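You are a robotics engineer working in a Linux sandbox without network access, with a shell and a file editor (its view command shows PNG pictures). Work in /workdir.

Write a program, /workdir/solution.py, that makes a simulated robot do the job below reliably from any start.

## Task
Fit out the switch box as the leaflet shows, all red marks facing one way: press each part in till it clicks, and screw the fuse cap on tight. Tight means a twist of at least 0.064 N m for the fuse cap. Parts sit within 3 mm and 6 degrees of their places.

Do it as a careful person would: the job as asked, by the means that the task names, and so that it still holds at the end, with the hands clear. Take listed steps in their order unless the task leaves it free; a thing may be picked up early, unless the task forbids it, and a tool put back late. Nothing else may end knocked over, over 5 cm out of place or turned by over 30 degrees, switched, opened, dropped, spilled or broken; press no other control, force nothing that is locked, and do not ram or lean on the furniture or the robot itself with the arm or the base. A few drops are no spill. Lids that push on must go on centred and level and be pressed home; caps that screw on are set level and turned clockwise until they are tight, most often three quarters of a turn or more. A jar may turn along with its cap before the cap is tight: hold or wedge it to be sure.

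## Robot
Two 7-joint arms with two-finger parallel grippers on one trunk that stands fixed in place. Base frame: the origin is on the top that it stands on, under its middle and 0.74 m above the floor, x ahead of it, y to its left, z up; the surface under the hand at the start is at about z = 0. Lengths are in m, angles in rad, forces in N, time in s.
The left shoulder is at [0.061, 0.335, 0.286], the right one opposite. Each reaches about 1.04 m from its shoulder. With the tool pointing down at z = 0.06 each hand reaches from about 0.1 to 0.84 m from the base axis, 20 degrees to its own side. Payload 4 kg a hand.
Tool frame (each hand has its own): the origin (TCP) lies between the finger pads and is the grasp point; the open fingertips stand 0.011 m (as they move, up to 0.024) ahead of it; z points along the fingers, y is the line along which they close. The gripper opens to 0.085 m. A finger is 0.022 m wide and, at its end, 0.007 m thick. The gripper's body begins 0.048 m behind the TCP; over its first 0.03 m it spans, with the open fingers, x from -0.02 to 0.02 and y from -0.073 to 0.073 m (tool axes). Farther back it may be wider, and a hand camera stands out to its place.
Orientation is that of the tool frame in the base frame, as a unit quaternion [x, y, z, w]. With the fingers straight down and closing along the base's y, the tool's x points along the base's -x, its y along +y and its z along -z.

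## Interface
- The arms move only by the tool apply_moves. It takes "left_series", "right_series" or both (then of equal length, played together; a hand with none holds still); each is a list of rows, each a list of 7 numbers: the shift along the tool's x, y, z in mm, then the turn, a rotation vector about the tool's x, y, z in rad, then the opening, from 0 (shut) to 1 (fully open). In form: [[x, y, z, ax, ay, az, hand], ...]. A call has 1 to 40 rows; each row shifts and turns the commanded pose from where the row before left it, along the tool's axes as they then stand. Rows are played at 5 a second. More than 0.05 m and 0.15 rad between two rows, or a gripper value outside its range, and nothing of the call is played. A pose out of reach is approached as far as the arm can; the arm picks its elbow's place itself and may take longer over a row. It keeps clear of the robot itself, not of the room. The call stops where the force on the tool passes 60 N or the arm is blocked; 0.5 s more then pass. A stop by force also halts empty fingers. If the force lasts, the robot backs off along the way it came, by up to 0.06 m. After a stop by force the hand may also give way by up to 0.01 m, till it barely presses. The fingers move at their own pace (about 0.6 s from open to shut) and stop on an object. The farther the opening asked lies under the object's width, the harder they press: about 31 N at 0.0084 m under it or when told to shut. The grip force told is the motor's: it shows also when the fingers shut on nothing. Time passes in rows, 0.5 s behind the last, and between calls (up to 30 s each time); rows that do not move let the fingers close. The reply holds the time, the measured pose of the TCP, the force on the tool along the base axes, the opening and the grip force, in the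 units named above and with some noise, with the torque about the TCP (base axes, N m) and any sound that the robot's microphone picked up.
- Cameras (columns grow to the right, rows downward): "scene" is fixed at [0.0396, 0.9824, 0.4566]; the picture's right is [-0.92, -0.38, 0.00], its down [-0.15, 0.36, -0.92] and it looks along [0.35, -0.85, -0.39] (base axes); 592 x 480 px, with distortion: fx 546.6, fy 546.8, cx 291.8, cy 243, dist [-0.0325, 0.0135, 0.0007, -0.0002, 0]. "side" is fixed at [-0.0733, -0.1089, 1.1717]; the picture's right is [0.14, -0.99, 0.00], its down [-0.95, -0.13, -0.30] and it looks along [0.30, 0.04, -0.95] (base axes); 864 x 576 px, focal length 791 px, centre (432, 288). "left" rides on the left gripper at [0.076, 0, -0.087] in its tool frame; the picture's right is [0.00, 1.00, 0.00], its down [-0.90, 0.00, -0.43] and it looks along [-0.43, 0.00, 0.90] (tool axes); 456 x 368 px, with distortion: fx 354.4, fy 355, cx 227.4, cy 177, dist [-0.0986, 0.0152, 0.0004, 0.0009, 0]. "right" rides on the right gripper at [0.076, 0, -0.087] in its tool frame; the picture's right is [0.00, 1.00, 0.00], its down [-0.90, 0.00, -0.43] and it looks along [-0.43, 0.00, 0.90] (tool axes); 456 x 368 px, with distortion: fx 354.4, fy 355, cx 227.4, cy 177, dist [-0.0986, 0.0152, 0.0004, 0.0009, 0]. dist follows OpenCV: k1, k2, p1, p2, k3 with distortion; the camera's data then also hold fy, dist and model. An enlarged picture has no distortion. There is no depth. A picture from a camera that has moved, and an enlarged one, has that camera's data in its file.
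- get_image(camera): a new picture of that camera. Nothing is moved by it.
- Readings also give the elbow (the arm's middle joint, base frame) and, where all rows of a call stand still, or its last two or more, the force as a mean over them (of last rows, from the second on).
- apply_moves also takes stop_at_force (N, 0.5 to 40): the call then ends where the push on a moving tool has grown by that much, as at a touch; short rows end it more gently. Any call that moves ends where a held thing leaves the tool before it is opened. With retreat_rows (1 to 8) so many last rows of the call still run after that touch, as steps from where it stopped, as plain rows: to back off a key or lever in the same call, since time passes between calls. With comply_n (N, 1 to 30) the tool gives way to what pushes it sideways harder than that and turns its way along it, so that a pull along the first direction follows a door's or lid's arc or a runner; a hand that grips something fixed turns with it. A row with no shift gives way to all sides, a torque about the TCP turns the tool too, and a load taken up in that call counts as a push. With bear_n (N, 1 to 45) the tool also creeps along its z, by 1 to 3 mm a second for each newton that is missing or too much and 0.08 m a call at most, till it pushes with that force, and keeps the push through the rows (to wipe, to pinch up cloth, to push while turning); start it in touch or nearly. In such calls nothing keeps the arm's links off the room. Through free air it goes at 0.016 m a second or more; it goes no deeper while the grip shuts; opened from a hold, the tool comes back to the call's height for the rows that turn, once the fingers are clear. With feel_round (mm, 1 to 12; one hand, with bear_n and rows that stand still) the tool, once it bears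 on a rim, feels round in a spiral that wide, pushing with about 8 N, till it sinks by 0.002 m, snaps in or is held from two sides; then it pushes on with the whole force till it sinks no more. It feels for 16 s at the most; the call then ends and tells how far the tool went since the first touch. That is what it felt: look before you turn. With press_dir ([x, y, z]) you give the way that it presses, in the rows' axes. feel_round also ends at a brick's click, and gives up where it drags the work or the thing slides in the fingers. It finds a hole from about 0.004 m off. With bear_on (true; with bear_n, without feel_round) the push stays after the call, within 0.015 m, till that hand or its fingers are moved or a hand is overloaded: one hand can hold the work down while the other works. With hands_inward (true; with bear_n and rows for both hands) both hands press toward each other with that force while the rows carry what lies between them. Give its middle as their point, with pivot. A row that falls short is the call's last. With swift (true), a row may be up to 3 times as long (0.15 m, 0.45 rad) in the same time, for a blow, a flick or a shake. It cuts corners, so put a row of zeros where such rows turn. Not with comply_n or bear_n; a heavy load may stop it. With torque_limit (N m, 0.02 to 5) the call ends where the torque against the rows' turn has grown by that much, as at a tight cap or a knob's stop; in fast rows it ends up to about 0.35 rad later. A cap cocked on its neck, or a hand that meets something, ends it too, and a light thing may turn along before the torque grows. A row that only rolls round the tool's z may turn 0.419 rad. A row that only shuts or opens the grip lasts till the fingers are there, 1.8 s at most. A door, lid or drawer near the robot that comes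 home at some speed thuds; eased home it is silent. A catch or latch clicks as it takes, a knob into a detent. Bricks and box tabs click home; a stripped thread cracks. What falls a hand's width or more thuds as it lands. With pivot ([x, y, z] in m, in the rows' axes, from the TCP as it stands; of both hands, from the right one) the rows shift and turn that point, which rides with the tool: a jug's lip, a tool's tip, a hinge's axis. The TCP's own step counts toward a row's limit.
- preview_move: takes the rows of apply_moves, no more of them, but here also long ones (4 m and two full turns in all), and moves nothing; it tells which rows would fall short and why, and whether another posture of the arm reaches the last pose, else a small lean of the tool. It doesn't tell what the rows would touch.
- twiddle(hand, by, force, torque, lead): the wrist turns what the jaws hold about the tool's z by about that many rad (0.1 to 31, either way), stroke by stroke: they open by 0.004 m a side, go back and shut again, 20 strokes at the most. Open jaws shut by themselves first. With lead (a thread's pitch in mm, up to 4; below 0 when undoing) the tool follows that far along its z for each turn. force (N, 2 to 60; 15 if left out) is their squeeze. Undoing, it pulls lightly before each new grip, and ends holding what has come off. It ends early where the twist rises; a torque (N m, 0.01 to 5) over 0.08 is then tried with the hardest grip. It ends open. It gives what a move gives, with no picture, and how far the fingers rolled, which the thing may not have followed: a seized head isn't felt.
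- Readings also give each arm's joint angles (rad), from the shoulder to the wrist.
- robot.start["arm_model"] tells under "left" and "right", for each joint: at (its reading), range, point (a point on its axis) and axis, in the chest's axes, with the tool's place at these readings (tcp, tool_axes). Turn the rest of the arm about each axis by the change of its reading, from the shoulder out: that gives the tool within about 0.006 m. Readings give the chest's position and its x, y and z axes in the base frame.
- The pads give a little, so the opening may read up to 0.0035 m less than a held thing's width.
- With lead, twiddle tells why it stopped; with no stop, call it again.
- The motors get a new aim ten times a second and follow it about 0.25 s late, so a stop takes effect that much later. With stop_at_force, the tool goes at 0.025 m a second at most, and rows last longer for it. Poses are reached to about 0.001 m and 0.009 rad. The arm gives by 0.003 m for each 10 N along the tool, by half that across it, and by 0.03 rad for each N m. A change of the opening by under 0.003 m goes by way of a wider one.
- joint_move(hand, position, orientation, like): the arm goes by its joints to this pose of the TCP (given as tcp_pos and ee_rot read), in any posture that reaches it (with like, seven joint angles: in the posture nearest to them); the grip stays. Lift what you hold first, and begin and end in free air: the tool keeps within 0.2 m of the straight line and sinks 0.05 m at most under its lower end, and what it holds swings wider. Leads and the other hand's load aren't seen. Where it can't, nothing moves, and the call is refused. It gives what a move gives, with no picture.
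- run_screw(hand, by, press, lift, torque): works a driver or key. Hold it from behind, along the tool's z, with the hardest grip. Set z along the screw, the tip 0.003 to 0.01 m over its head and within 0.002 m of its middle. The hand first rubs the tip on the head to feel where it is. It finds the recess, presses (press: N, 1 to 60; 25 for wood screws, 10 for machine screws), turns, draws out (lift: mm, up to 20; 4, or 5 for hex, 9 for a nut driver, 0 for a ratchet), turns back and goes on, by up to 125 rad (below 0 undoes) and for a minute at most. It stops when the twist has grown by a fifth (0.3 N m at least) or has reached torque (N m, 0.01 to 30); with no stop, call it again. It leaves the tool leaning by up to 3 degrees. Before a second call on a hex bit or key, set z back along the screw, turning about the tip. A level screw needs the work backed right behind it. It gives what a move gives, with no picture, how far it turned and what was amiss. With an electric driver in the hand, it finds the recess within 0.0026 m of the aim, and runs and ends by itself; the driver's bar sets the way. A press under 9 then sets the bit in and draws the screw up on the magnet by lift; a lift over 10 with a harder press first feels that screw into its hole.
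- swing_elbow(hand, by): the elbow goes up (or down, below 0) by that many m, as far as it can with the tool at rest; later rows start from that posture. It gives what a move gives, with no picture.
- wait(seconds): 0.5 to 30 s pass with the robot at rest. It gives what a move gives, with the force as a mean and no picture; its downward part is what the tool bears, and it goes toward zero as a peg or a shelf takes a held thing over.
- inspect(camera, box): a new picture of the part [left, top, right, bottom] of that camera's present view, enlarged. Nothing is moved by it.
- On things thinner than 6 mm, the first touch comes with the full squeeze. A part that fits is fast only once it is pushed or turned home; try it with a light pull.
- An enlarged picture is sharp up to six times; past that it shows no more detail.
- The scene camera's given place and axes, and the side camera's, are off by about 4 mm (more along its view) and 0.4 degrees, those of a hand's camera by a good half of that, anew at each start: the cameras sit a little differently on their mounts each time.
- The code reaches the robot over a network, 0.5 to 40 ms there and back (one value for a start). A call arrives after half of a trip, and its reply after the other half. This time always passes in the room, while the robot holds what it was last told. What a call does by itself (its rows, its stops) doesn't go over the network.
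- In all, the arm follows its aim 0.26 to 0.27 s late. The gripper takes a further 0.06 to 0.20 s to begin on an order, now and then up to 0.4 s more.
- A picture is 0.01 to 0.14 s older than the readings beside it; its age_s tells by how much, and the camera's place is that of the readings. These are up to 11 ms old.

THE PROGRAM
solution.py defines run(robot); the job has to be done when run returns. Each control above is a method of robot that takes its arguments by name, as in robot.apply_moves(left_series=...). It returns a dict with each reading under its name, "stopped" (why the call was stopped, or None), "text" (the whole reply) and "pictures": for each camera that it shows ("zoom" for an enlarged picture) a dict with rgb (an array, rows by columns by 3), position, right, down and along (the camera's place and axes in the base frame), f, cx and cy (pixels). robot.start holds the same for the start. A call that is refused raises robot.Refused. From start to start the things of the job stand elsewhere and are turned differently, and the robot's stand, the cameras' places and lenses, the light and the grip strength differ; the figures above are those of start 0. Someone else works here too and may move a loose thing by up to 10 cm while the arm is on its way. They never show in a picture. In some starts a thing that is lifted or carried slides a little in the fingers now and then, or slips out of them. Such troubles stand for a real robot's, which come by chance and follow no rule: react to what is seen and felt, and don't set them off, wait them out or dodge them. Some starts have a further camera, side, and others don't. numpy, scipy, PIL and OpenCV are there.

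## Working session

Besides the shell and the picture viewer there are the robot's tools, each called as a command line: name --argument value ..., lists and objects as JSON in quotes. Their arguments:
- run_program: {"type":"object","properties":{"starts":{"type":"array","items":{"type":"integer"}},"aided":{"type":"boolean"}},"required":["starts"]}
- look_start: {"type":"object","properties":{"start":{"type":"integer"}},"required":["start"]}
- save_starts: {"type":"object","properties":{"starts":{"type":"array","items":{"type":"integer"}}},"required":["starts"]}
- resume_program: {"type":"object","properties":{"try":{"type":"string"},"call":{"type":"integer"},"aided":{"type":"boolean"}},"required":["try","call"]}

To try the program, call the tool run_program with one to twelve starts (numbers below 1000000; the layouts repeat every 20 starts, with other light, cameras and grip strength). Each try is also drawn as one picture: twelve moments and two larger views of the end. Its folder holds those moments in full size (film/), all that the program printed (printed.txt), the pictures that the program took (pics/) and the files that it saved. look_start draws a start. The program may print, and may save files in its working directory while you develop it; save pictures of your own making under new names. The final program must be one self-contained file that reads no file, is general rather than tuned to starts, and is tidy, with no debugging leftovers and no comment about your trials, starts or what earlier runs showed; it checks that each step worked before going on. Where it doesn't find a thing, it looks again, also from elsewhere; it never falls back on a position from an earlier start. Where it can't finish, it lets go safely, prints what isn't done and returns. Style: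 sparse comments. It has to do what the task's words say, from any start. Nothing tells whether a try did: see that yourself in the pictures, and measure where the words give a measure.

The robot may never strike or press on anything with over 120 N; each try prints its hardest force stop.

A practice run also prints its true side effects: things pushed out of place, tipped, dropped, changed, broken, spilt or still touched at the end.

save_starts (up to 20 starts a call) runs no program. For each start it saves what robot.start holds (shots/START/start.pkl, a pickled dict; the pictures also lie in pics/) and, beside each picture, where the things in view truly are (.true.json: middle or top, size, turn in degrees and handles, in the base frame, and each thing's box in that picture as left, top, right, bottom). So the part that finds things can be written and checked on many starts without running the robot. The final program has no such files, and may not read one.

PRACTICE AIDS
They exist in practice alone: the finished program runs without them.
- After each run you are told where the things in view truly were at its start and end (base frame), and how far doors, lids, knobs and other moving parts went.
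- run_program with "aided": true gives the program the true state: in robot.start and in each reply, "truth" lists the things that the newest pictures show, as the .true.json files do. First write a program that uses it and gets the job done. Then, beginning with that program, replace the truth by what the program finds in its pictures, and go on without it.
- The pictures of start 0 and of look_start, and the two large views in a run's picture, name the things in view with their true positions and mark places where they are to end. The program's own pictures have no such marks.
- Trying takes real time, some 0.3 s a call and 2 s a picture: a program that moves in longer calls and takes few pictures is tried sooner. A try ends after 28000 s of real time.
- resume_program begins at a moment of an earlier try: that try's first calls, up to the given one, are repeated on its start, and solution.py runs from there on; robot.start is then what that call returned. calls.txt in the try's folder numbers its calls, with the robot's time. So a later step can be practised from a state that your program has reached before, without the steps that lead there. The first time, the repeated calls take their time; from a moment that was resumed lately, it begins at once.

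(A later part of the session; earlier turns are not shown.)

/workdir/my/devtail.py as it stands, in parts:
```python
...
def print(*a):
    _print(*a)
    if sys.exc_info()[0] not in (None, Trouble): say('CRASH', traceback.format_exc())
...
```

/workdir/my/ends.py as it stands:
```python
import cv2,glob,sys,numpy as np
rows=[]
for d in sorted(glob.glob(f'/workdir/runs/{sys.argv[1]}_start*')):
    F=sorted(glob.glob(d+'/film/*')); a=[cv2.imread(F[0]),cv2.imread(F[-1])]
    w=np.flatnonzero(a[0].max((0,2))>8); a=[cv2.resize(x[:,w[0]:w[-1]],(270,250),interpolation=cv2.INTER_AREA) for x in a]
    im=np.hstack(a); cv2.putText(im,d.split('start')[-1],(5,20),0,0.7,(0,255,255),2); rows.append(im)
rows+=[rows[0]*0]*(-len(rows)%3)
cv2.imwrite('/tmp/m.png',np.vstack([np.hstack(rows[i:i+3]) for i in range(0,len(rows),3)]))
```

run_program --starts '[150,151,152,153,154,156,157,159,160,161,162,163]'

```text
start 150: the program ran to its end; ended at 1103 s after 626 calls; force stops 0; side effects: none; picture: runs/042_start150/film.png
truly, at the start (base frame, m): cartridge fuse middle [0.276, -0.335, 0.02], turned -90.0 degrees; switch box middle [0.246, 0.001, 0.021], turned -179.0 degrees; pilot lamp module middle [0.346, 0.23, 0.021], turned 177.0 degrees; narrow switch module middle [0.202, 0.134, 0.017], turned 72.0 degrees; three-pin socket module middle [0.152, 0.203, 0.015], turned 66.0 degrees; fan regulator module middle [0.438, 0.455, 0.025], turned 141.0 degrees; fuse holder module middle [0.359, 0.413, 0.022], turned 16.0 degrees; narrow switch module middle [0.262, 0.241, 0.021], turned -39.0 degrees; two-pin socket module middle [0.461, 0.126, 0.015], turned -32.0 degrees; wide switch module middle [0.402, 0.222, 0.021], turned 112.0 degrees; trim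 frame middle [0.386, -0.23, 0.016], turned -90.0 degrees; trim frame middle [0.471, -0.23, 0.016], turned -90.0 degrees; regulator knob middle [0.48, -0.092, 0.009], turned 28.0 degrees; fuse cap middle [0.534, -0.472, 0.01], turned -127.0 degrees; three-pin adaptor middle [0.318, -0.328, 0.028], turned -168.0 degrees; plug-in night lamp middle [0.451, -0.027, 0.031], turned 60.0 degrees
truly, at the end (base frame, m): cartridge fuse middle [0.308, 0.052, 0.052], turned -7.0 degrees; switch box middle [0.246, 0.0, 0.021], turned -179.0 degrees; pilot lamp module middle [0.309, -0.032, 0.041], turned -179.0 degrees; narrow switch module middle [0.284, -0.032, 0.041], turned -179.0 degrees; three-pin socket module middle [0.247, -0.034, 0.039], turned -179.0 degrees; fan regulator module middle [0.197, -0.035, 0.045], turned -179.0 degrees; fuse holder module middle [0.308, 0.051, 0.042], turned 1.0 degrees; narrow switch module middle [0.283, 0.051, 0.041], turned -179.0 degrees; two-pin socket module middle [0.245, 0.05, 0.039], turned 1.0 degrees; wide switch module middle [0.195, 0.049, 0.041], turned -179.0 degrees; trim frame middle [0.247, -0.034, 0.047], turned -179.0 degrees; trim frame middle [0.245, 0.05, 0.047], turned -179.0 degrees; regulator knob middle [0.197, -0.035, 0.063], turned -179.0 degrees; fuse cap middle [0.308, 0.051, 0.064], turned -49.0 degrees; three-pin adaptor middle [0.247, -0.034, 0.062], turned -179.0 degrees; plug-in night lamp middle [0.245, 0.051, 0.069], turned 1.0 degrees
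Trying again: the narrow switch did not come up in the grip.
Trying again: the three-pin socket slipped out of the fingers.
The switch box is fitted out.

start 151: the program ran to its end; ended at 3237 s after 1541 calls; force stops 0; side effects: none; picture: runs/042_start151/film.png
truly, at the start (base frame, m): switch box middle [0.403, -0.078, 0.021], turned -92.0 degrees; pilot lamp module middle [0.114, 0.194, 0.017], turned 84.0 degrees; narrow switch module middle [0.13, 0.261, 0.017], turned 106.0 degrees; three-pin socket module middle [0.45, 0.216, 0.019], turned 66.0 degrees; fan regulator module middle [0.247, 0.327, 0.025], turned 23.0 degrees; fuse holder module middle [0.422, 0.142, 0.022], turned 0.0 degrees; narrow switch module middle [0.13, 0.422, 0.017], turned 69.0 degrees; two-pin socket module middle [0.231, 0.026, 0.015], turned 140.0 degrees; wide switch module middle [0.275, 0.227, 0.021], turned 71.0 degrees; trim frame middle [0.365, -0.359, 0.016], turned -87.0 degrees; trim frame middle [0.45, -0.354, 0.016], turned -87.0 degrees; regulator knob middle [0.57, -0.552, 0.009], turned 49.0 degrees; fuse cap middle [0.289, -0.51, 0.014], turned -59.0 degrees; three-pin adaptor middle [0.47, -0.499, 0.028], turned -89.0 degrees; plug-in night lamp middle [0.235, -0.09, 0.031], turned 115.0 degrees; switch box leaflet middle [0.629, -0.055, 0.133], turned -90.0 degrees
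truly, at the end (base frame, m): switch box middle [0.402, -0.078, 0.021], turned -92.0 degrees; pilot lamp module middle [0.438, -0.017, 0.041], turned 88.0 degrees; narrow switch module middle [0.438, -0.042, 0.041], turned -92.0 degrees; three-pin socket module middle [0.436, -0.079, 0.039], turned -92.0 degrees; fan regulator module middle [0.435, -0.129, 0.045], turned -91.0 degrees; fuse holder module middle [0.354, -0.014, 0.042], turned -92.0 degrees; narrow switch module middle [0.354, -0.039, 0.041], turned -92.0 degrees; two-pin socket module middle [0.352, -0.076, 0.039], turned 88.0 degrees; wide switch module middle [0.351, -0.126, 0.041], turned -91.0 degrees; trim frame middle [0.436, -0.079, 0.047], turned -91.0 degrees; trim frame middle [0.352, -0.076, 0.047], turned -92.0 degrees; regulator knob middle [0.435, -0.129, 0.063], turned -92.0 degrees; fuse cap middle [0.354, -0.014, 0.064], turned 25.0 degrees; three-pin adaptor middle [0.436, -0.079, 0.062], turned -92.0 degrees; plug-in night lamp middle [0.353, -0.076, 0.069], turned 88.0 degrees; blue parts tray middle [0.375, 0.246, 0.008], turned -90.0 degrees
Trying again: the fan regulator did not come up in the grip.
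Trying again: the frame slipped out of the fingers.
Trying again: the frame slipped out of the fingers.
Trying again: the frame did not click in.
Trying again: the frame slipped out of the fingers.
Trying again: the frame did not click in.
Trying again: the frame did not come up in the grip.
Trying again: the frame did not come up in the grip.
Trying again: the frame did not come up in the grip.
Trying again: the frame did not come up in the grip.
Trying again: the frame slipped out of the fingers.
Not done: making the frame click.

start 152: the program ran to its end; ended at 874 s after 506 calls; force stops 0; side effects: none; picture: runs/042_start152/film.png
truly, at the start (base frame, m): cartridge fuse middle [0.276, -0.335, 0.02], turned -90.0 degrees; switch box middle [0.411, 0.059, 0.021], turned -95.0 degrees; pilot lamp module middle [0.501, 0.415, 0.021], turned 127.0 degrees; narrow switch module middle [0.377, 0.573, 0.017], turned 73.0 degrees; three-pin socket module middle [0.569, 0.328, 0.015], turned 90.0 degrees; fan regulator module middle [0.416, 0.399, 0.025], turned -149.0 degrees; fuse holder module middle [0.392, 0.219, 0.022], turned -164.0 degrees; narrow switch module middle [0.309, 0.319, 0.021], turned -53.0 degrees; two-pin socket module middle [0.252, 0.118, 0.015], turned 80.0 degrees; wide switch module middle [0.282, 0.385, 0.021], turned 19.0 degrees; trim frame middle [0.386, -0.23, 0.016], turned -90.0 degrees; trim frame middle [0.471, -0.23, 0.016], turned -90.0 degrees; regulator knob middle [0.278, -0.457, 0.009], turned -34.0 degrees; fuse cap middle [0.319, -0.23, 0.014], turned 170.0 degrees; three-pin adaptor middle [0.089, -0.227, 0.024], turned -94.0 degrees; plug-in night lamp middle [0.23, 0.047, 0.031],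 turned -92.0 degrees
truly, at the end (base frame, m): cartridge fuse middle [0.367, 0.126, 0.052], turned -157.0 degrees; switch box middle [0.411, 0.059, 0.021], turned -95.0 degrees; pilot lamp module middle [0.451, 0.118, 0.042], turned 85.0 degrees; narrow switch module middle [0.449, 0.093, 0.042], turned -95.0 degrees; three-pin socket module middle [0.445, 0.056, 0.039], turned -96.0 degrees; fan regulator module middle [0.44, 0.006, 0.045], turned -96.0 degrees; fuse holder module middle [0.367, 0.126, 0.042], turned -95.0 degrees; narrow switch module middle [0.365, 0.101, 0.041], turned -95.0 degrees; two-pin socket module middle [0.361, 0.064, 0.039], turned 85.0 degrees; wide switch module middle [0.356, 0.014, 0.041], turned -96.0 degrees; trim frame middle [0.445, 0.056, 0.047], turned -96.0 degrees; trim frame middle [0.361, 0.064, 0.047], turned -96.0 degrees; regulator knob middle [0.44, 0.006, 0.063], turned -95.0 degrees; fuse cap middle [0.367, 0.126, 0.064], turned -123.0 degrees; three-pin adaptor middle [0.445, 0.056, 0.063], turned -96.0 degrees; plug-in night lamp middle [0.361, 0.064, 0.069], turned -95.0 degrees
Trying again: the three-pin socket did not come up in the grip.
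The switch box is fitted out.

start 153: the program ran to its end; ended at 901 s after 491 calls; force stops 0; side effects: none; picture: runs/042_start153/film.png
truly, at the start (base frame, m): cartridge fuse middle [0.276, -0.335, 0.02], turned -90.0 degrees; switch box middle [0.326, 0.036, 0.021], turned 25.0 degrees; pilot lamp module middle [0.378, 0.342, 0.021], turned 10.0 degrees; narrow switch module middle [0.27, 0.271, 0.021], turned -81.0 degrees; three-pin socket module middle [0.502, 0.351, 0.019], turned -92.0 degrees; fan regulator module middle [0.463, 0.445, 0.025], turned -65.0 degrees; fuse holder module middle [0.398, 0.278, 0.022], turned 19.0 degrees; narrow switch module middle [0.143, 0.43, 0.017], turned -39.0 degrees; two-pin socket module middle [0.277, 0.364, 0.019], turned -156.0 degrees; wide switch module middle [0.384, 0.214, 0.021], turned -88.0 degrees; trim frame middle [0.386, -0.23, 0.016], turned -90.0 degrees; trim frame middle [0.471, -0.23, 0.016], turned -90.0 degrees; regulator knob middle [0.585, -0.239, 0.009], turned -115.0 degrees; fuse cap middle [0.281, -0.468, 0.01], turned 33.0 degrees; three-pin adaptor middle [0.213, -0.394, 0.026], turned 98.0 degrees; plug-in night lamp middle [0.49, -0.103, 0.031], turned 175.0 degrees
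truly, at the end (base frame, m): cartridge fuse middle [0.29, -0.035, 0.052], turned 145.0 degrees; switch box middle [0.326, 0.037, 0.021], turned 25.0 degrees; pilot lamp module middle [0.255, 0.041, 0.041], turned 25.0 degrees; narrow switch module middle [0.277, 0.052, 0.042], turned 25.0 degrees; three-pin socket module middle [0.311, 0.068, 0.039], turned 25.0 degrees; fan regulator module middle [0.357, 0.089, 0.045], turned 25.0 degrees; fuse holder module middle [0.29, -0.035, 0.042], turned 25.0 degrees; narrow switch module middle [0.313, -0.025, 0.042], turned 25.0 degrees; two-pin socket module middle [0.347, -0.009, 0.039], turned -155.0 degrees; wide switch module middle [0.392, 0.012, 0.041], turned 24.0 degrees; trim frame middle [0.311, 0.068, 0.047], turned 25.0 degrees; trim frame middle [0.347, -0.009, 0.047], turned 25.0 degrees; regulator knob middle [0.357, 0.089, 0.063], turned 24.0 degrees; fuse cap middle [0.29, -0.035, 0.065], turned 104.0 degrees; three-pin adaptor middle [0.311, 0.067, 0.062], turned 25.0 degrees; plug-in night lamp middle [0.347, -0.009, 0.069], turned 25.0 degrees
The switch box is fitted out.

start 154: the program ran to its end; ended at 863 s after 496 calls; force stops 0; side effects: none; picture: runs/042_start154/film.png
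truly, at the start (base frame, m): cartridge fuse middle [0.255, -0.32, 0.02], turned -88.0 degrees; switch box middle [0.399, 0.047, 0.021], turned -91.0 degrees; pilot lamp module middle [0.179, 0.079, 0.017], turned -169.0 degrees; narrow switch module middle [0.487, 0.459, 0.021], turned 162.0 degrees; three-pin socket module middle [0.472, 0.373, 0.019], turned -49.0 degrees; fan regulator module middle [0.373, 0.264, 0.025], turned -10.0 degrees; fuse holder module middle [0.278, 0.131, 0.018], turned 165.0 degrees; narrow switch module middle [0.116, 0.118, 0.017], turned -114.0 degrees; two-pin socket module middle [0.451, 0.267, 0.019], turned 108.0 degrees; wide switch module middle [0.265, 0.329, 0.021], turned 159.0 degrees; trim frame middle [0.361, -0.211, 0.016], turned -88.0 degrees; trim frame middle [0.446, -0.208, 0.016], turned -88.0 degrees; regulator knob middle [0.53, -0.472, 0.009], turned -154.0 degrees; fuse cap middle [0.21, -0.349, 0.014], turned -94.0 degrees; three-pin adaptor middle [0.17, -0.193, 0.024], turned 14.0 degrees; plug-in night lamp middle [0.234, -0.086, 0.031], turned 155.0 degrees
truly, at the end (base frame, m): cartridge fuse middle [0.35, 0.109, 0.052], turned -62.0 degrees; switch box middle [0.399, 0.046, 0.021], turned -91.0 degrees; pilot lamp module middle [0.434, 0.108, 0.041], turned 89.0 degrees; narrow switch module middle [0.433, 0.083, 0.041], turned -91.0 degrees; three-pin socket module middle [0.433, 0.045, 0.039], turned -91.0 degrees; fan regulator module middle [0.432, -0.005, 0.045], turned -92.0 degrees; fuse holder module middle [0.35, 0.109, 0.042], turned 89.0 degrees; narrow switch module middle [0.35, 0.085, 0.041], turned -92.0 degrees; two-pin socket module middle [0.349, 0.047, 0.039], turned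 88.0 degrees; wide switch module middle [0.348, -0.003, 0.041], turned -91.0 degrees; trim frame middle [0.433, 0.045, 0.047], turned -91.0 degrees; trim frame middle [0.349, 0.047, 0.047], turned -91.0 degrees; regulator knob middle [0.432, -0.005, 0.063], turned -91.0 degrees; fuse cap middle [0.35, 0.109, 0.064], turned -50.0 degrees; three-pin adaptor middle [0.433, 0.046, 0.063], turned -91.0 degrees; plug-in night lamp middle [0.349, 0.047, 0.069], turned 88.0 degrees
The switch box is fitted out.

start 156: the program ran to its end; ended at 828 s after 483 calls; force stops 0; side effects: none; picture: runs/042_start156/film.png
truly, at the start (base frame, m): cartridge fuse middle [0.276, -0.335, 0.02], turned -90.0 degrees; switch box middle [0.366, 0.037, 0.021], turned 150.0 degrees; pilot lamp module middle [0.441, 0.247, 0.021], turned 51.0 degrees; narrow switch module middle [0.141, 0.302, 0.017], turned -98.0 degrees; three-pin socket module middle [0.493, 0.336, 0.019], turned -65.0 degrees; fan regulator module middle [0.358, 0.463, 0.025], turned 178.0 degrees; fuse holder module middle [0.499, 0.433, 0.022], turned 75.0 degrees; narrow switch module middle [0.345, 0.399, 0.021], turned 175.0 degrees; two-pin socket module middle [0.335, 0.56, 0.015], turned 37.0 degrees; wide switch module middle [0.318, 0.309, 0.021], turned 89.0 degrees; trim frame middle [0.386, -0.23, 0.016], turned -90.0 degrees; trim frame middle [0.471, -0.23, 0.016], turned -90.0 degrees; regulator knob middle [0.594, -0.47, 0.009], turned 117.0 degrees; fuse cap middle [0.314, -0.258, 0.014], turned 1.0 degrees; three-pin adaptor middle [0.476, -0.371, 0.028], turned -131.0 degrees; plug-in night lamp middle [0.476, -0.505, 0.031], turned -155.0 degrees
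truly, at the end (base frame, m): cartridge fuse middle [0.446, 0.049, 0.052], turned 150.0 degrees; switch box middle [0.366, 0.037, 0.021], turned 150.0 degrees; pilot lamp module middle [0.403, -0.023, 0.041], turned -30.0 degrees; narrow switch module middle [0.423, 0.061, 0.041], turned 150.0 degrees; three-pin socket module middle [0.349, 0.008, 0.039], turned 150.0 degrees; fan regulator module middle [0.306, 0.033, 0.045], turned 150.0 degrees; fuse holder module middle [0.445, 0.049, 0.042], turned -30.0 degrees; narrow switch module middle [0.381, -0.011, 0.041], turned 151.0 degrees; two-pin socket module middle [0.391, 0.08, 0.039], turned -30.0 degrees; wide switch module middle [0.348, 0.105, 0.041], turned 150.0 degrees; trim frame middle [0.349, 0.008, 0.047], turned -30.0 degrees; trim frame middle [0.391, 0.08, 0.047], turned -30.0 degrees; regulator knob middle [0.306, 0.033, 0.063], turned 151.0 degrees; fuse cap middle [0.445, 0.049, 0.064], turned 36.0 degrees; three-pin adaptor middle [0.349, 0.008, 0.063], turned 150.0 degrees; plug-in night lamp middle [0.392, 0.08, 0.07], turned 150.0 degrees
The switch box is fitted out.

start 157: the program ran to its end; ended at 1216 s after 672 calls; force stops 0; side effects: none; picture: runs/042_start157/film.png
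truly, at the start (base frame, m): cartridge fuse middle [0.258, -0.386, 0.02], turned -88.0 degrees; switch box middle [0.41, 0.023, 0.021], turned -86.0 degrees; pilot lamp module middle [0.395, 0.336, 0.021], turned -93.0 degrees; narrow switch module middle [0.336, 0.367, 0.021], turned -176.0 degrees; three-pin socket module middle [0.181, 0.149, 0.015], turned -5.0 degrees; fan regulator module middle [0.581, 0.346, 0.021], turned -21.0 degrees; fuse holder module middle [0.386, 0.269, 0.022], turned 21.0 degrees; narrow switch module middle [0.257, 0.256, 0.021], turned 146.0 degrees; two-pin socket module middle [0.451, 0.432, 0.019], turned 76.0 degrees; wide switch module middle [0.204, 0.052, 0.017], turned -166.0 degrees; trim frame middle [0.363, -0.277, 0.016], turned -88.0 degrees; trim frame middle [0.448, -0.273, 0.016], turned -88.0 degrees; regulator knob middle [0.253, -0.429, 0.013], turned -93.0 degrees; fuse cap middle [0.406, -0.444, 0.014], turned -70.0 degrees; three-pin adaptor middle [0.254, -0.08, 0.024], turned -23.0 degrees; plug-in night lamp middle [0.352, -0.437, 0.021], turned -56.0 degrees
truly, at the end (base frame, m): cartridge fuse middle [0.356, 0.082, 0.052], turned -32.0 degrees; switch box middle [0.41, 0.023, 0.021], turned -86.0 degrees; pilot lamp module middle [0.439, 0.088, 0.041], turned -87.0 degrees; narrow switch module middle [0.358, 0.057, 0.041], turned -87.0 degrees; three-pin socket module middle [0.444, 0.026, 0.039], turned -86.0 degrees; fan regulator module middle [0.448, -0.024, 0.045], turned -87.0 degrees; fuse holder module middle [0.356, 0.082, 0.042], turned 94.0 degrees; narrow switch module middle [0.441, 0.063, 0.042], turned -87.0 degrees; two-pin socket module middle [0.36, 0.02, 0.039], turned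 -87.0 degrees; wide switch module middle [0.364, -0.03, 0.041], turned -86.0 degrees; trim frame middle [0.444, 0.026, 0.047], turned -86.0 degrees; trim frame middle [0.36, 0.02, 0.047], turned -86.0 degrees; regulator knob middle [0.448, -0.024, 0.063], turned -85.0 degrees; fuse cap middle [0.356, 0.082, 0.064], turned 79.0 degrees; three-pin adaptor middle [0.444, 0.026, 0.063], turned -86.0 degrees; plug-in night lamp middle [0.36, 0.019, 0.069], turned -87.0 degrees
Trying again: the fuse holder slipped out of the fingers.
Trying again: the frame slipped out of the fingers.
The switch box is fitted out.

start 159: the program ran to its end; ended at 790 s after 465 calls; force stops 0; side effects: none; picture: runs/042_start159/film.png
truly, at the start (base frame, m): cartridge fuse middle [0.276, -0.335, 0.02], turned -90.0 degrees; switch box middle [0.407, 0.025, 0.021], turned -95.0 degrees; pilot lamp module middle [0.335, 0.361, 0.021], turned -26.0 degrees; narrow switch module middle [0.318, 0.435, 0.021], turned -54.0 degrees; three-pin socket module middle [0.236, 0.1, 0.015], turned -77.0 degrees; fan regulator module middle [0.423, 0.421, 0.025], turned 112.0 degrees; fuse holder module middle [0.556, 0.345, 0.018], turned -123.0 degrees; narrow switch module middle [0.225, 0.358, 0.021], turned -177.0 degrees; two-pin socket module middle [0.452, 0.254, 0.019], turned -179.0 degrees; wide switch module middle [0.295, 0.23, 0.021], turned -28.0 degrees; trim frame middle [0.386, -0.23, 0.016], turned -90.0 degrees; trim frame middle [0.471, -0.23, 0.016], turned -90.0 degrees; regulator knob middle [0.137, -0.242, 0.009], turned 36.0 degrees; fuse cap middle [0.258, -0.408, 0.014], turned 124.0 degrees; three-pin adaptor middle [0.257, 0.011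, 0.024], turned -41.0 degrees; plug-in night lamp middle [0.176, -0.072, 0.031], turned 135.0 degrees
truly, at the end (base frame, m): switch box middle [0.407, 0.025, 0.021], turned -95.0 degrees; pilot lamp module middle [0.446, 0.084, 0.041], turned -95.0 degrees; narrow switch module middle [0.361, 0.067, 0.041], turned -96.0 degrees; three-pin socket module middle [0.441, 0.022, 0.039], turned -96.0 degrees; fan regulator module middle [0.436, -0.028, 0.045], turned -96.0 degrees; fuse holder module middle [0.362, 0.091, 0.042], turned -95.0 degrees; narrow switch module middle [0.444, 0.059, 0.041], turned -95.0 degrees; two-pin socket module middle [0.357, 0.029, 0.039], turned 85.0 degrees; wide switch module middle [0.353, -0.021, 0.041], turned -96.0 degrees; trim frame middle [0.441, 0.022, 0.047], turned -95.0 degrees; trim frame middle [0.357, 0.029, 0.047], turned -95.0 degrees; regulator knob middle [0.436, -0.028, 0.063], turned -95.0 degrees; fuse cap middle [0.362, 0.091, 0.064], turned -146.0 degrees; three-pin adaptor middle [0.441, 0.022, 0.063], turned -96.0 degrees; plug-in night lamp middle [0.357, 0.029, 0.069], turned 85.0 degrees; blue parts tray middle [0.371, -0.27, 0.012], turned -90.0 degrees
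The switch box is fitted out.

start 160: the program ran to its end; ended at 1023 s after 587 calls; force stops 0; side effects: none; picture: runs/042_start160/film.png
truly, at the start (base frame, m): cartridge fuse middle [0.272, -0.378, 0.02], turned -89.0 degrees; switch box middle [0.361, -0.03, 0.021], turned -92.0 degrees; pilot lamp module middle [0.623, 0.242, 0.017], turned 92.0 degrees; narrow switch module middle [0.43, 0.408, 0.021], turned 12.0 degrees; three-pin socket module middle [0.401, 0.334, 0.019], turned 92.0 degrees; fan regulator module middle [0.306, 0.366, 0.025], turned -153.0 degrees; fuse holder module middle [0.491, 0.362, 0.022], turned -151.0 degrees; narrow switch module middle [0.257, 0.23, 0.021], turned -179.0 degrees; two-pin socket module middle [0.307, 0.522, 0.015], turned -49.0 degrees; wide switch module middle [0.196, -0.036, 0.017], turned -30.0 degrees; trim frame middle [0.38, -0.271, 0.016], turned -89.0 degrees; trim frame middle [0.465, -0.27, 0.016], turned -89.0 degrees; regulator knob middle [0.425, -0.544, 0.009], turned 38.0 degrees; fuse cap middle [0.298, -0.439, 0.014], turned -72.0 degrees; three-pin adaptor middle [0.153, 0.09, 0.024], turned -30.0 degrees; plug-in night lamp middle [0.224, -0.288, 0.026], turned -93.0 degrees
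truly, at the end (base frame, m): switch box middle [0.36, -0.03, 0.021], turned -92.0 degrees; pilot lamp module middle [0.396, 0.031, 0.041], turned -92.0 degrees; narrow switch module middle [0.395, 0.006, 0.041], turned -92.0 degrees; three-pin socket module middle [0.394, -0.031, 0.039], turned -92.0 degrees; fan regulator module middle [0.392, -0.081, 0.045], turned -92.0 degrees; fuse holder module middle [0.312, 0.034, 0.042], turned 88.0 degrees; narrow switch module middle [0.311, 0.009, 0.041], turned -92.0 degrees; two-pin socket module middle [0.31, -0.028, 0.039], turned -92.0 degrees; wide switch module middle [0.308, -0.078, 0.041], turned -92.0 degrees; trim frame middle [0.394, -0.031, 0.047], turned -92.0 degrees; trim frame middle [0.31, -0.028, 0.047], turned -92.0 degrees; regulator knob middle [0.392, -0.081, 0.063], turned -93.0 degrees; fuse cap middle [0.312, 0.034, 0.064], turned 76.0 degrees; three-pin adaptor middle [0.394, -0.031, 0.063], turned -92.0 degrees; plug-in night lamp middle [0.31, -0.028, 0.069], turned 88.0 degrees; blue parts tray middle [0.366, -0.311, 0.012], turned -89.0 degrees
Trying again: the two-pin socket slipped out of the fingers.
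The switch box is fitted out.

start 161: the program ran to its end; ended at 895 s after 522 calls; force stops 0; side effects: none; picture: runs/042_start161/film.png
truly, at the start (base frame, m): switch box middle [0.41, 0.077, 0.021], turned -88.0 degrees; pilot lamp module middle [0.159, 0.128, 0.017], turned 142.0 degrees; narrow switch module middle [0.363, 0.309, 0.021], turned -44.0 degrees; three-pin socket module middle [0.492, 0.41, 0.019], turned 94.0 degrees; fan regulator module middle [0.387, 0.463, 0.025], turned -136.0 degrees; fuse holder module middle [0.453, 0.486, 0.022], turned -151.0 degrees; narrow switch module middle [0.227, 0.398, 0.021], turned -173.0 degrees; two-pin socket module middle [0.251, 0.286, 0.019], turned -1.0 degrees; wide switch module middle [0.268, 0.108, 0.017], turned -138.0 degrees; trim frame middle [0.386, -0.18, 0.016], turned -90.0 degrees; trim frame middle [0.471, -0.18, 0.016], turned -90.0 degrees; regulator knob middle [0.374, -0.424, 0.009], turned -173.0 degrees; fuse cap middle [0.624, -0.372, 0.01], turned 44.0 degrees; three-pin adaptor middle [0.146, -0.009, 0.024], turned 14.0 degrees; plug-in night lamp middle [0.266, -0.171, 0.029], turned -180.0 degrees; blue parts tray middle [0.371, -0.22, 0.012], turned -90.0 degrees
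truly, at the end (base frame, m): switch box middle [0.41, 0.077, 0.021], turned -88.0 degrees; pilot lamp module middle [0.442, 0.14, 0.042], turned 93.0 degrees; narrow switch module middle [0.359, 0.112, 0.041], turned -88.0 degrees; three-pin socket module middle [0.444, 0.078, 0.039], turned -88.0 degrees; fan regulator module middle [0.446, 0.028, 0.045], turned -88.0 degrees; fuse holder module middle [0.358, 0.137, 0.042], turned -88.0 degrees; narrow switch module middle [0.443, 0.115, 0.041], turned -88.0 degrees; two-pin socket module middle [0.36, 0.075, 0.039], turned 92.0 degrees; wide switch module middle [0.362, 0.025, 0.041], turned -88.0 degrees; trim frame middle [0.444, 0.078, 0.047], turned -88.0 degrees; trim frame middle [0.36, 0.075, 0.047], turned -88.0 degrees; regulator knob middle [0.446, 0.028, 0.063], turned -88.0 degrees; fuse cap middle [0.358, 0.137, 0.064], turned 95.0 degrees; three-pin adaptor middle [0.444, 0.078, 0.063], turned -88.0 degrees; plug-in night lamp middle [0.36, 0.075, 0.069], turned 92.0 degrees; blue parts tray middle [0.371, -0.22, 0.012], turned -90.0 degrees
Trying again: the fuse holder slipped out of the fingers.
The switch box is fitted out.

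start 162: the program ran to its end; ended at 881 s after 497 calls; force stops 0; side effects: none; picture: runs/042_start162/film.png
truly, at the start (base frame, m): cartridge fuse middle [0.226, -0.385, 0.02], turned -90.0 degrees; switch box middle [0.303, 0.015, 0.021], turned -177.0 degrees; pilot lamp module middle [0.365, 0.483, 0.017], turned 113.0 degrees; narrow switch module middle [0.226, 0.38, 0.021], turned -110.0 degrees; three-pin socket module middle [0.4, 0.402, 0.019], turned 8.0 degrees; fan regulator module middle [0.419, 0.212, 0.025], turned 37.0 degrees; fuse holder module middle [0.276, 0.167, 0.022], turned 137.0 degrees; narrow switch module middle [0.04, 0.238, 0.017], turned -35.0 degrees; two-pin socket module middle [0.017, 0.118, 0.015], turned 113.0 degrees; wide switch module middle [0.405, 0.303, 0.021], turned 81.0 degrees; trim frame middle [0.336, -0.28, 0.016], turned -90.0 degrees; trim frame middle [0.421, -0.28, 0.016], turned -90.0 degrees; regulator knob middle [0.518, -0.427, 0.009], turned 84.0 degrees; fuse cap middle [0.286, -0.447, 0.014], turned 175.0 degrees; three-pin adaptor middle [0.153, -0.018, 0.024], turned -179.0 degrees; plug-in night lamp middle [0.247, -0.543, 0.031], turned -38.0 degrees
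truly, at the end (base frame, m): cartridge fuse middle [0.363, 0.069, 0.052], turned 153.0 degrees; switch box middle [0.303, 0.016, 0.021], turned -177.0 degrees; pilot lamp module middle [0.367, -0.015, 0.041], turned 3.0 degrees; narrow switch module middle [0.342, -0.016, 0.042], turned -177.0 degrees; three-pin socket module middle [0.305, -0.018, 0.039], turned -177.0 degrees; fan regulator module middle [0.255, -0.021, 0.045], turned -177.0 degrees; fuse holder module middle [0.363, 0.069, 0.042], turned -177.0 degrees; narrow switch module middle [0.338, 0.067, 0.041], turned -177.0 degrees; two-pin socket module middle [0.301, 0.066, 0.039], turned 3.0 degrees; wide switch module middle [0.251, 0.063, 0.041], turned -177.0 degrees; trim frame middle [0.305, -0.018, 0.047], turned 3.0 degrees; trim frame middle [0.301, 0.066, 0.047], turned -177.0 degrees; regulator knob middle [0.255, -0.021, 0.063], turned -178.0 degrees; fuse cap middle [0.363, 0.069, 0.065], turned -50.0 degrees; three-pin adaptor middle [0.305, -0.018, 0.062], turned -177.0 degrees; plug-in night lamp middle [0.301, 0.066, 0.069], turned 3.0 degrees
The switch box is fitted out.

start 163: the program ran to its end; ended at 925 s after 526 calls; force stops 0; side effects: none; picture: runs/042_start163/film.png
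truly, at the start (base frame, m): cartridge fuse middle [0.276, -0.335, 0.02], turned -90.0 degrees; switch box middle [0.406, 0.041, 0.021], turned -91.0 degrees; pilot lamp module middle [0.18, 0.069, 0.017], turned -50.0 degrees; narrow switch module middle [0.267, 0.026, 0.017], turned -56.0 degrees; three-pin socket module middle [0.472, 0.37, 0.019], turned 42.0 degrees; fan regulator module middle [0.237, 0.552, 0.021], turned -156.0 degrees; fuse holder module middle [0.449, 0.193, 0.022], turned 111.0 degrees; narrow switch module middle [0.423, 0.294, 0.021], turned -42.0 degrees; two-pin socket module middle [0.24, 0.399, 0.019], turned 75.0 degrees; wide switch module middle [0.352, 0.38, 0.021], turned 117.0 degrees; trim frame middle [0.386, -0.23, 0.016], turned -90.0 degrees; trim frame middle [0.471, -0.23, 0.016], turned -90.0 degrees; regulator knob middle [0.597, -0.407, 0.009], turned 50.0 degrees; fuse cap middle [0.246, -0.475, 0.01], turned 0.0 degrees; three-pin adaptor middle [0.301, -0.135, 0.029], turned 17.0 degrees; plug-in night lamp middle [0.231, -0.186, 0.035], turned 14.0 degrees
truly, at the end (base frame, m): cartridge fuse middle [0.358, 0.104, 0.052], turned 147.0 degrees; switch box middle [0.406, 0.041, 0.021], turned -91.0 degrees; pilot lamp module middle [0.441, 0.102, 0.041], turned 88.0 degrees; narrow switch module middle [0.357, 0.079, 0.041], turned -92.0 degrees; three-pin socket module middle [0.44, 0.04, 0.039], turned -92.0 degrees; fan regulator module middle [0.439, -0.01, 0.045], turned -91.0 degrees; fuse holder module middle [0.358, 0.104, 0.042], turned 89.0 degrees; narrow switch module middle [0.441, 0.077, 0.041], turned -92.0 degrees; two-pin socket module middle [0.356, 0.042, 0.039], turned 89.0 degrees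; wide switch module middle [0.355, -0.008, 0.041], turned -92.0 degrees; trim frame middle [0.44, 0.04, 0.047], turned -92.0 degrees; trim frame middle [0.356, 0.042, 0.047], turned -92.0 degrees; regulator knob middle [0.439, -0.01, 0.063], turned -92.0 degrees; fuse cap middle [0.358, 0.104, 0.064], turned 79.0 degrees; three-pin adaptor middle [0.44, 0.04, 0.063], turned -92.0 degrees; plug-in night lamp middle [0.356, 0.042, 0.069], turned 89.0 degrees
Trying again: the fingers did not get round the pilot lamp.
Trying again: the adaptor did not come up in the grip.
The switch box is fitted out.
```

```bash
cd /workdir/runs/042_start151; ls; ls pics | wc -l; head -c 600 calls.txt; echo; grep -nE "snap|pop|thud|left the tool|click" calls.txt | cut -c1-200 | head -60
```

```text
calls.txt
film
film.png
pics
printed.txt
solution.py
974
1 1.0 s apply_moves
2 2.3 s apply_moves
3 5.5 s joint_move
4 5.6 s inspect
5 9.9 s joint_move
6 9.9 s inspect
7 14.3 s joint_move
8 14.3 s inspect
9 18.7 s joint_move
10 18.7 s inspect
11 23.1 s joint_move
12 23.1 s inspect
13 28.2 s joint_move
14 29.5 s joint_move
15 29.5 s inspect
16 33.9 s joint_move
17 33.9 s inspect
18 38.3 s joint_move
19 38.3 s inspect
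20 42.7 s joint_move
21 42.7 s inspect
22 47.1 s joint_move
23 47.1 s inspect
24 59.2 s joint_move
25 60.6 s joint_move
26 60.6 s inspect
27 65.7 s joint_move
28 65.7 s inspect
29 70.3 s joint_move
30 70.3 s inspect
31 75.7 s joint_move
3
```

View /workdir/runs/042_start151/film.png

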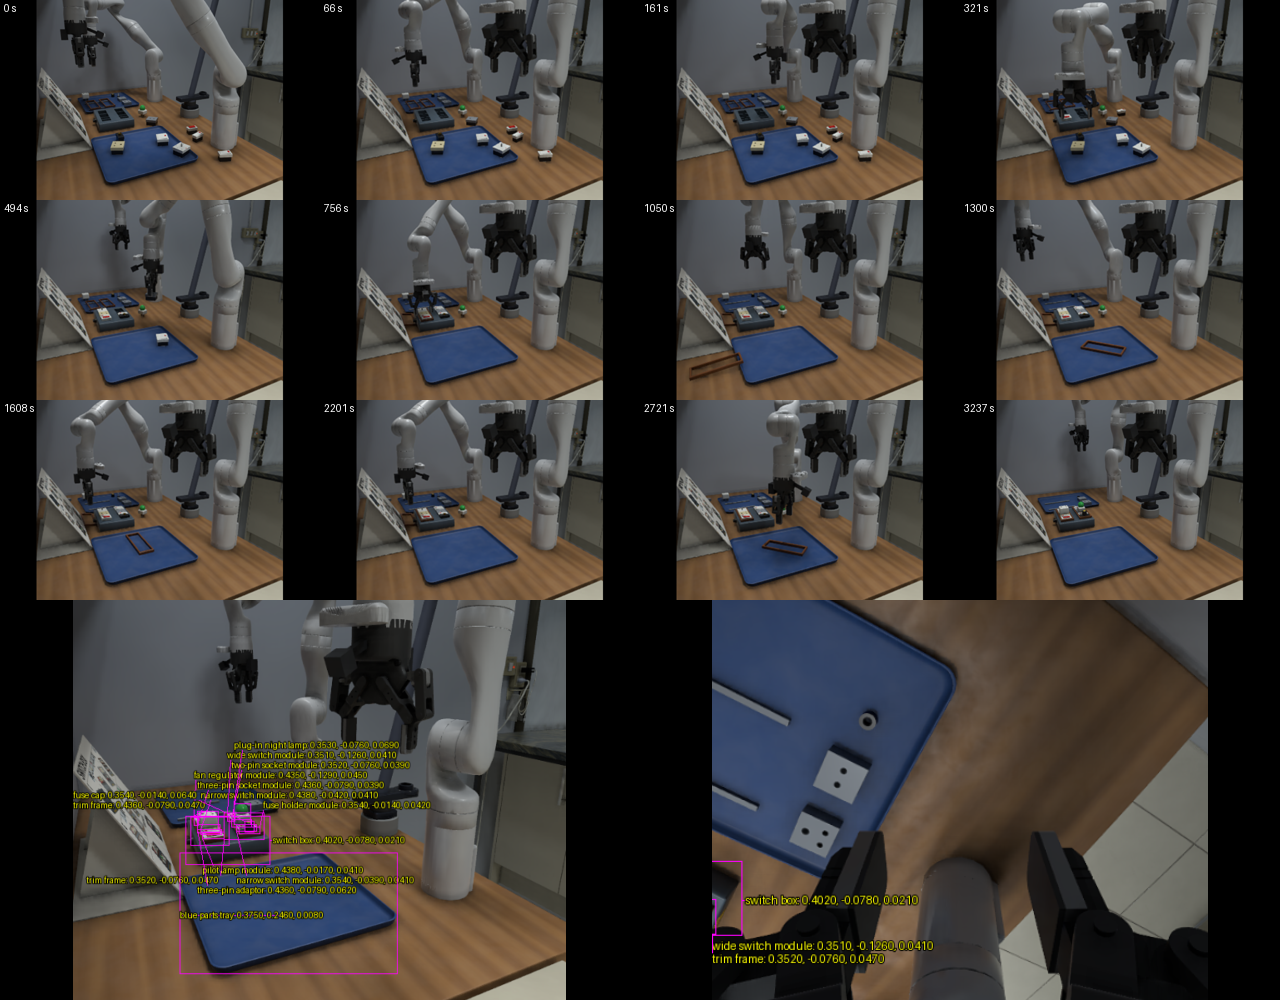

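```bash
cd /workdir/runs/042_start151; ls pics | head -5; ls film; python3 - <<'P'
L=[l.split() for l in open('calls.txt')]
import itertools
s=''
for l in L:
    n=int(l[0]); t=float(l[1])
    if 560<t<2950:
        s+={'inspect':'i','joint_move':'J','apply_moves':'a'}.get(l[3],'?')
        if n%50==0: s+=f'[{n}:{t:.0f}]\n'
print(s)
P
```

```text
000_left.json
000_left.png
000_right.json
000_right.png
000_scene.json
00_0s.png
01_66s.png
02_161s.png
03_321s.png
04_494s.png
05_756s.png
06_1050s.png
07_1300s.png
08_1608s.png
09_2201s.png
10_2721s.png
11_3237s.png
aaaaJaaJiiiJiiJJiiaJaaaaJJ[350:621]
JaaaaaJJJiiaJaaaaJaJiiiJiJiJiJJiJiJJiJiiiJiiJJJiia[400:706]
JaaaaJiJiJaaaaaaJiJiJaaaaaaJiJiJaaaaaaJJaaaaaJiiJi[450:789]
iJiiJiiJJiJiJJiJJiJJJiJJJJiiaJJiJJiJJJiJJiJJiJiJiJ[500:937]
iJJiJJiiaJaaaaJJJJJaaaaaJJJJiiJJiJiiJJJiJJJiJJiJii[550:1050]
iJiiJiiiJJiiiiJJiiJJJiiiiaJaaaaJJaJiiJJJiiJiiJiiJi[600:1165]
iJiiiJiJiJiJiJiiiJiiJiiaJaaaaJJaaaaaJiiJiiJJiJiJiJ[650:1283]
JiJJiJiJJiJJJiiaJaaaaJiJiJaaaaJiJiJaaaaaaJiJiJaaaa[700:1357]
aaJJaaaaaJJiiJiiJiJJiJJiJJJiJiJJiJJJiJJJJiiaJaaaaJ[750:1476]
JJaaaaaJJJiiJJiJJiiJJJiJJiJiiiJiiJiiJJiiaJaaaaaaaJ[800:1621]
iiiJiJiJiJiJiJiiiJiiJiJJiiaJaaaaJiJiJaaaaaaiaaJiJa[850:1689]
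aaaaaaJJiJJiJJiJiJJJiJJiJJiJJJiJJJiJJJiJJiJJiJiJiJ[900:1801]
JiJJiJJJiJiJiJJiJJiJiiiJJiiaJiiiJiJJJiJiJJiJJiiJii[950:1932]
JJJiiJJiiJiJiJiiiJiiJiJJiJiJJJiJJiJJiJJiJJiJiJiJJi[1000:2060]
JiiJiiJiJJiJJiJJiJJJJiJJiJJiJiJiiiJiiJJJiiaJaaaaaa[1050:2211]
aJiiiJiiJiiJiiJJiiaJaaaaaaaJiiiJiiJiiJiiJJiiaJaaaa[1100:2362]
aaaJiiiJiJiJiJiJiiiJiiJiJJJiJiJiJJiJiJJiJJJiJiJiJi[1150:2463]
iJJiJJiJJiJJiJJJiJJiJiiJiiJiJJiJJiJiJJiJiiiJJiiaJi[1200:2622]
iJJJiiJJiiJJiiaJaaaaJJaaaaJiJJiiaJaaaaJiJiJaaaaaaJ[1250:2749]
iJiJaaaaaaJiJiJaaaaaaaaaaiaaJiJaaaaaaaJiJaaJiJaaaa[1300:2820]
aaJiJaaaaaaJiJaaaaaaaJiJaaaaaaaJiJaaaaaaJiJaaaaaaJ[1350:2895]
iJaaaaaaJiJaaaaaaaJiiaJaaaaJiJiJaa
```

```bash
cd /workdir; python3 my/ends.py 042; cat my/devtail.py
```

```text
# ---- development harness ----
import sys, os, pickle, time, traceback, resource
np.set_printoptions(precision=1, suppress=True, linewidth=200)
LOG = []
class Recorder:
    def __init__(s, robot): s.robot, s.start, s.Refused, s.calls, s.t, s.n = robot, robot.start, robot.Refused, [], 0, 0; s.truth = []
    def __getattr__(s, name):
        def call(**k):
            s.n += 1
            if s.t > STASH.get('progress', 0) + LIMIT: raise TimeUp
            try: r = getattr(s.robot, name)(**k)
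            except s.robot.Refused as e:
                s.calls.append((name, k, str(e))); say('REFUSED', name, str(e)[:200]); raise
            keep = dict(r)
            if 'pictures' in r: keep['pictures'] = {c: dict(p, rgb=int(p['rgb'].sum())) for c, p in r['pictures'].items()}
            s.calls.append((name, k, keep)); s.t = r.get('t', s.t); s.truth = r.get('truth', []) if name == 'inspect' else s.truth
            if name != 'inspect':
                extra = [l for l in r['text'].split('\n') if not l.startswith(('left_', 'right_', 'chest', 't:', 'stops so far')) and 'joints allow' not in l and not l.startswith('truth')]
                h = k.get('hand') or ('left' if 'left_series' in k else 'right')
                opts = {a: b for a, b in k.items() if a in ('stop_at_force', 'bear_n', 'feel_round', 'torque_limit')}
                if extra or opts or name == 'twiddle': say('  ', name[:5], h[0], opts or '', np.array(r[h + '_tcp_pos']) * 1000, 'F', r[h + '_contact_force'], 'gap', r[h + '_finger_gap'], ' / '.join(extra)[:330])
            return r
        return call
def say(*a):
    LOG.append(f'{REC.n:4d} {REC.t:6.1f} ' + ' '.join(map(str, a)))
    if ECHO: print(LOG[-1])
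def ps(T): return f"{T[:3, 3] * 1000} yaw {np.degrees(np.arctan2(T[1, 0], T[0, 0])):.1f} tilt {np.degrees(np.arccos(min(1, T[2, 2]))):.1f}"
def ts(t): return t and f"{t.kind} mid {t.middle * 1000} yaw {np.degrees(np.arctan2(t.T[1, 0], t.T[0, 0])):.1f} tilt {np.degrees(np.arccos(min(1, t.T[2, 2]))):.1f} fit {t.fit:.2f} v{len(t.views)}"
def delta(A, B): D = inv(A) @ B; return f"{D[:3, 3] * 1000} {np.degrees(rotvec(D[:3, :3]))}"
def wrap(cls, name, before=None, after=None):
    f = getattr(cls, name)
    def g(*a, **k):
        b = before(*a, **k) if before else None
        r = f(*a, **k)
        if after: after(r, b, *a, **k)
        return r
    setattr(cls, name, g)
ECHO, STASH = False, {}
KIND = {'cartridge fuse': 'fuse', 'switch box': 'box', 'trim frame': 'frame', 'regulator knob': 'knob', 'three-pin adaptor': 'adaptor', 'plug-in night lamp': 'night lamp'}
def true_off(t):
    L = [x for x in REC.truth if KIND.get(x['name'], x['name'].replace(' module', '')) == t.kind]
    if not L: return '-'
    x = min(L, key=lambda x: np.linalg.norm(x['centre'] - t.middle))
    return f"{(x['centre'] - t.middle) @ t.T[:3, :3] * 1000} t{x.get('tilt')}"
_support, _judged = support, judged
def support(*a, **k):
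    r = STASH['support'] = _support(*a, **k); return r
def judged(*a, **k):
    r = _judged(*a, **k); STASH.setdefault('judged', []).append(r); STASH['judged'] = STASH['judged'][-10:]; return r
wrap(Scout, 'survey', after=lambda r, b, s: say('table', s.room.table.ravel() * 1000, *[f'| {t.kind} {ps(t.T)}' for t in s.room.of('leaflet', 'tray', 'rack', 'box')]))
wrap(Scout, 'calibrate', after=lambda r, b, s, arm: say('calib', arm.hand, delta(np.eye(4), arm.mount), 'box', ps(s.room.box.T), 'sup %.2f' % STASH['support'][0], 'gain', *arm.gain.round(3)))
wrap(Scout, 'find_box', after=lambda r, b, s, arm: say('FOUND BOX', ps(s.room.box.T), 'sup %.2f' % STASH['support'][0]))
wrap(Scout, 'make_out', after=lambda r, b, s, *a, **k: say('see', ts(r), r and r.sure and 'SURE' or ''))
wrap(Scout, 'visit', after=lambda r, b, s, spot, d, *a, **k: say('visit', r.hand, spot * 1000, d))
wrap(Scout, 'examine', after=lambda r, b, s, arm, part: say('examined', part.kind, '->', delta(part.T, r.T) if r else 'GONE'))
wrap(Scout, 'doubt', after=lambda r, b, s, spot=None: spot is not None and say('DOUBT', spot * 1000))
wrap(Scout, 'seek', after=lambda r, b, s, c=None: (not c or s.missing()) and say('seek', s.missing(), len(s.room.of(*PARTS)), 'parts'))
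wrap(Scout, 'track_box', lambda s, *a: s.room.box.T, lambda r, b, s, *a: say('box', delta(b, s.room.box.T), 'sup %.2f %.0f' % STASH['support']))
wrap(Planner, 'transfer', after=lambda r, b, s, part, g, c, fitting: say('plan', 'direct' if fitting else 'STAGE', r and f"{r[0].hand} cost {r[3]:.1f} lean {np.degrees(np.arccos(np.clip(-r[1][2, 2], -1, 1))):.0f} goal {r[2][:3, 3] * 1000}"))
wrap(Job, 'fit', lambda s: say('==', s.todo[0].kind), lambda r, b, s: r and say('done', s.fitted[-1].kind, s.fitted[-1].seat, 'clicks', s.room.readings['clicks']))
wrap(Job, 'pick', after=lambda r, b, s, arm, part, G: say('pick', r, 'gap %.1f' % (arm.gap * 1000)))
wrap(Job, 'put_down', lambda s, arm, goal: say('PUT', arm.held.kind, ps(goal)))
wrap(Job, 'push_in', lambda s, arm, goal, e: say('over', delta(goal, arm.held.T), 'true', true_off(arm.held)), lambda r, b, s, arm, goal, e: say('in', *map(bool, r), delta(goal, arm.held.T)))
wrap(Job, 'seated', after=lambda r, b, s, arm, step, c=0: say('seated', r, delta(s.place(step), STASH['judged'][-1].T), 'fit %.2f' % STASH['judged'][-1].fit))
wrap(Job, 'press', lambda s, step: say('PRESS', step.kind))
wrap(Job, 'tighten', lambda s, step: say('TIGHTEN'), lambda r, b, s, step: say('tight', s.turned))
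import re
START = int((re.findall(r'start(\d+)', os.environ.get('DEV_RUN', os.getcwd())) or [0])[-1])
DICE, DROPPED = np.random.default_rng(START), set()
ODDS = lambda n: (0.3 if n > 7 else 0.4 if n > 5 else 0.75) * (1000 <= START < 2000)
def test_drop(r, b, job, arm, part, G):
    """Practice only: lets the part go on the way, to exercise the recovery."""
    n = len(job.todo)
    if not r or n in DROPPED: return
    DROPPED.add(n)
    if DICE.random() > ODDS(n): return
    a, tilt = DICE.choice([0, DICE.uniform(), DICE.uniform(), 1]), DICE.normal(0, 0.2, 3) * (X + Y) * (DICE.random() < 0.6)
    T = pose(Rot.from_rotvec(tilt).as_matrix() @ arm.aim[:3, :3], arm.aim[:3, 3] + a * (job.place(job.todo[0])[:3, 3] - arm.held.middle) * (X + Y))
    with contextlib.suppress(Trouble): job.room.move(arm, aloft(T, arm.outline()))
    if not arm.holding: raise Trouble('slip')
    say('DROP', part.kind, arm.held.middle * 1000)
    arm.robot.apply_moves(**{arm.hand + '_series': [[0, 0, 0, 0, 0, 0, min((arm.gap + 0.012) / WIDEST, 1)]] * 2})
    arm.robot.apply_moves(**{arm.hand + '_series': [[0, 0, 0, 0, 0, 0, min((arm.gap + 0.03) / WIDEST, 1)]]})
    arm.rows([STILL])
wrap(Job, 'pick', after=test_drop)
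_print = print
def print(*a):
    _print(*a)
    if sys.exc_info()[0] not in (None, Trouble): say('CRASH', traceback.format_exc())
class TimeUp(BaseException): pass
LIMIT = 550
wrap(Job, 'fit', after=lambda r, b, s: r and STASH.update(progress=REC.t))
def restore(st, robot):
    job = Job(robot); room = job.room
    room.readings.update(st['readings']); room.table = st['table']; room.things = []
    for kind, T, fit, sure in st['things']:
        room.things.append(Thing(kind, T, fit)); room.things[-1].sure = sure
    room.box, room.active = room.of('box')[0], room.arms[st['active']]
    for arm, a in zip(room.arms, st['arms']): arm.mount, arm.gain, arm.home, arm.aim, arm.opening = a
    job.scout.wanted, job.scout.box_used = dict(st['wanted']), True
    for step in st['fitted']: add_fitted(job, Step(*step))
    return job
def add_fitted(job, step):
    job.todo.remove(step); job.fitted.append(step); box, shape = job.room.box, SHAPES[step.kind]
    solids, marks = ([(points + step.seat, paint) for points, paint in pieces] for pieces in (shape.solids, shape.marks))
    box.shape = Shape(box.shape.solids + solids, box.shape.marks + marks, 2)
def resumed(robot):
    global DICE, ODDS
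    import glob
    st = next(st for st in (pickle.load(open(f, 'rb')) for f in glob.glob('/workdir/my/states/*.pkl')) if abs(st['t'] - robot.start['t']) < 0.06)
    seed = int(open('/workdir/my/seed').read()) + 1; open('/workdir/my/seed', 'w').write(str(seed)) if type(robot.robot).__name__ != 'Replay' else 0
    seed = robot.start.setdefault('seed', seed); now = robot.start
    DICE, ODDS = np.random.default_rng(seed), eval(now.setdefault('odds', open('/workdir/my/odds').read()))
    robot.start = st['start']; job = restore(st, robot); robot.start = now; robot.t = STASH['progress'] = st['t']
    say('resumed', st['run'], 'seed', seed)
    job.scout.survey = lambda: None
    try: job.work()
    except Trouble as e: print('Stopped', e)
    job.finish(); print('todo', [s.kind for s in job.todo], 'tight', job.tight, 'seed', seed)
_init = Trouble.__init__
def _trouble(s, *a): _init(s, *a); say('TROUBLE', *a)
Trouble.__init__ = _trouble
_run = run
def run(robot):
    global REC
    REC, t0 = Recorder(robot), time.process_time()
    REC.start = dict(REC.start)
    try: (resumed if robot.start['t'] > 1 else _run)(REC)
    except (Exception, TimeUp): say('CRASH', traceback.format_exc()); _print(LOG[-1])
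    say('end cpu %.0f rss %d %s' % (time.process_time() - t0, resource.getrusage(0).ru_maxrss / 1000, os.getcwd())); print(LOG[-1])
    if type(robot).__name__ != 'Replay':
        open('log.txt', 'w').write('\n'.join(LOG) + '\n'); pickle.dump((dict(REC.start), REC.calls), open('rec.pkl', 'wb'))
```

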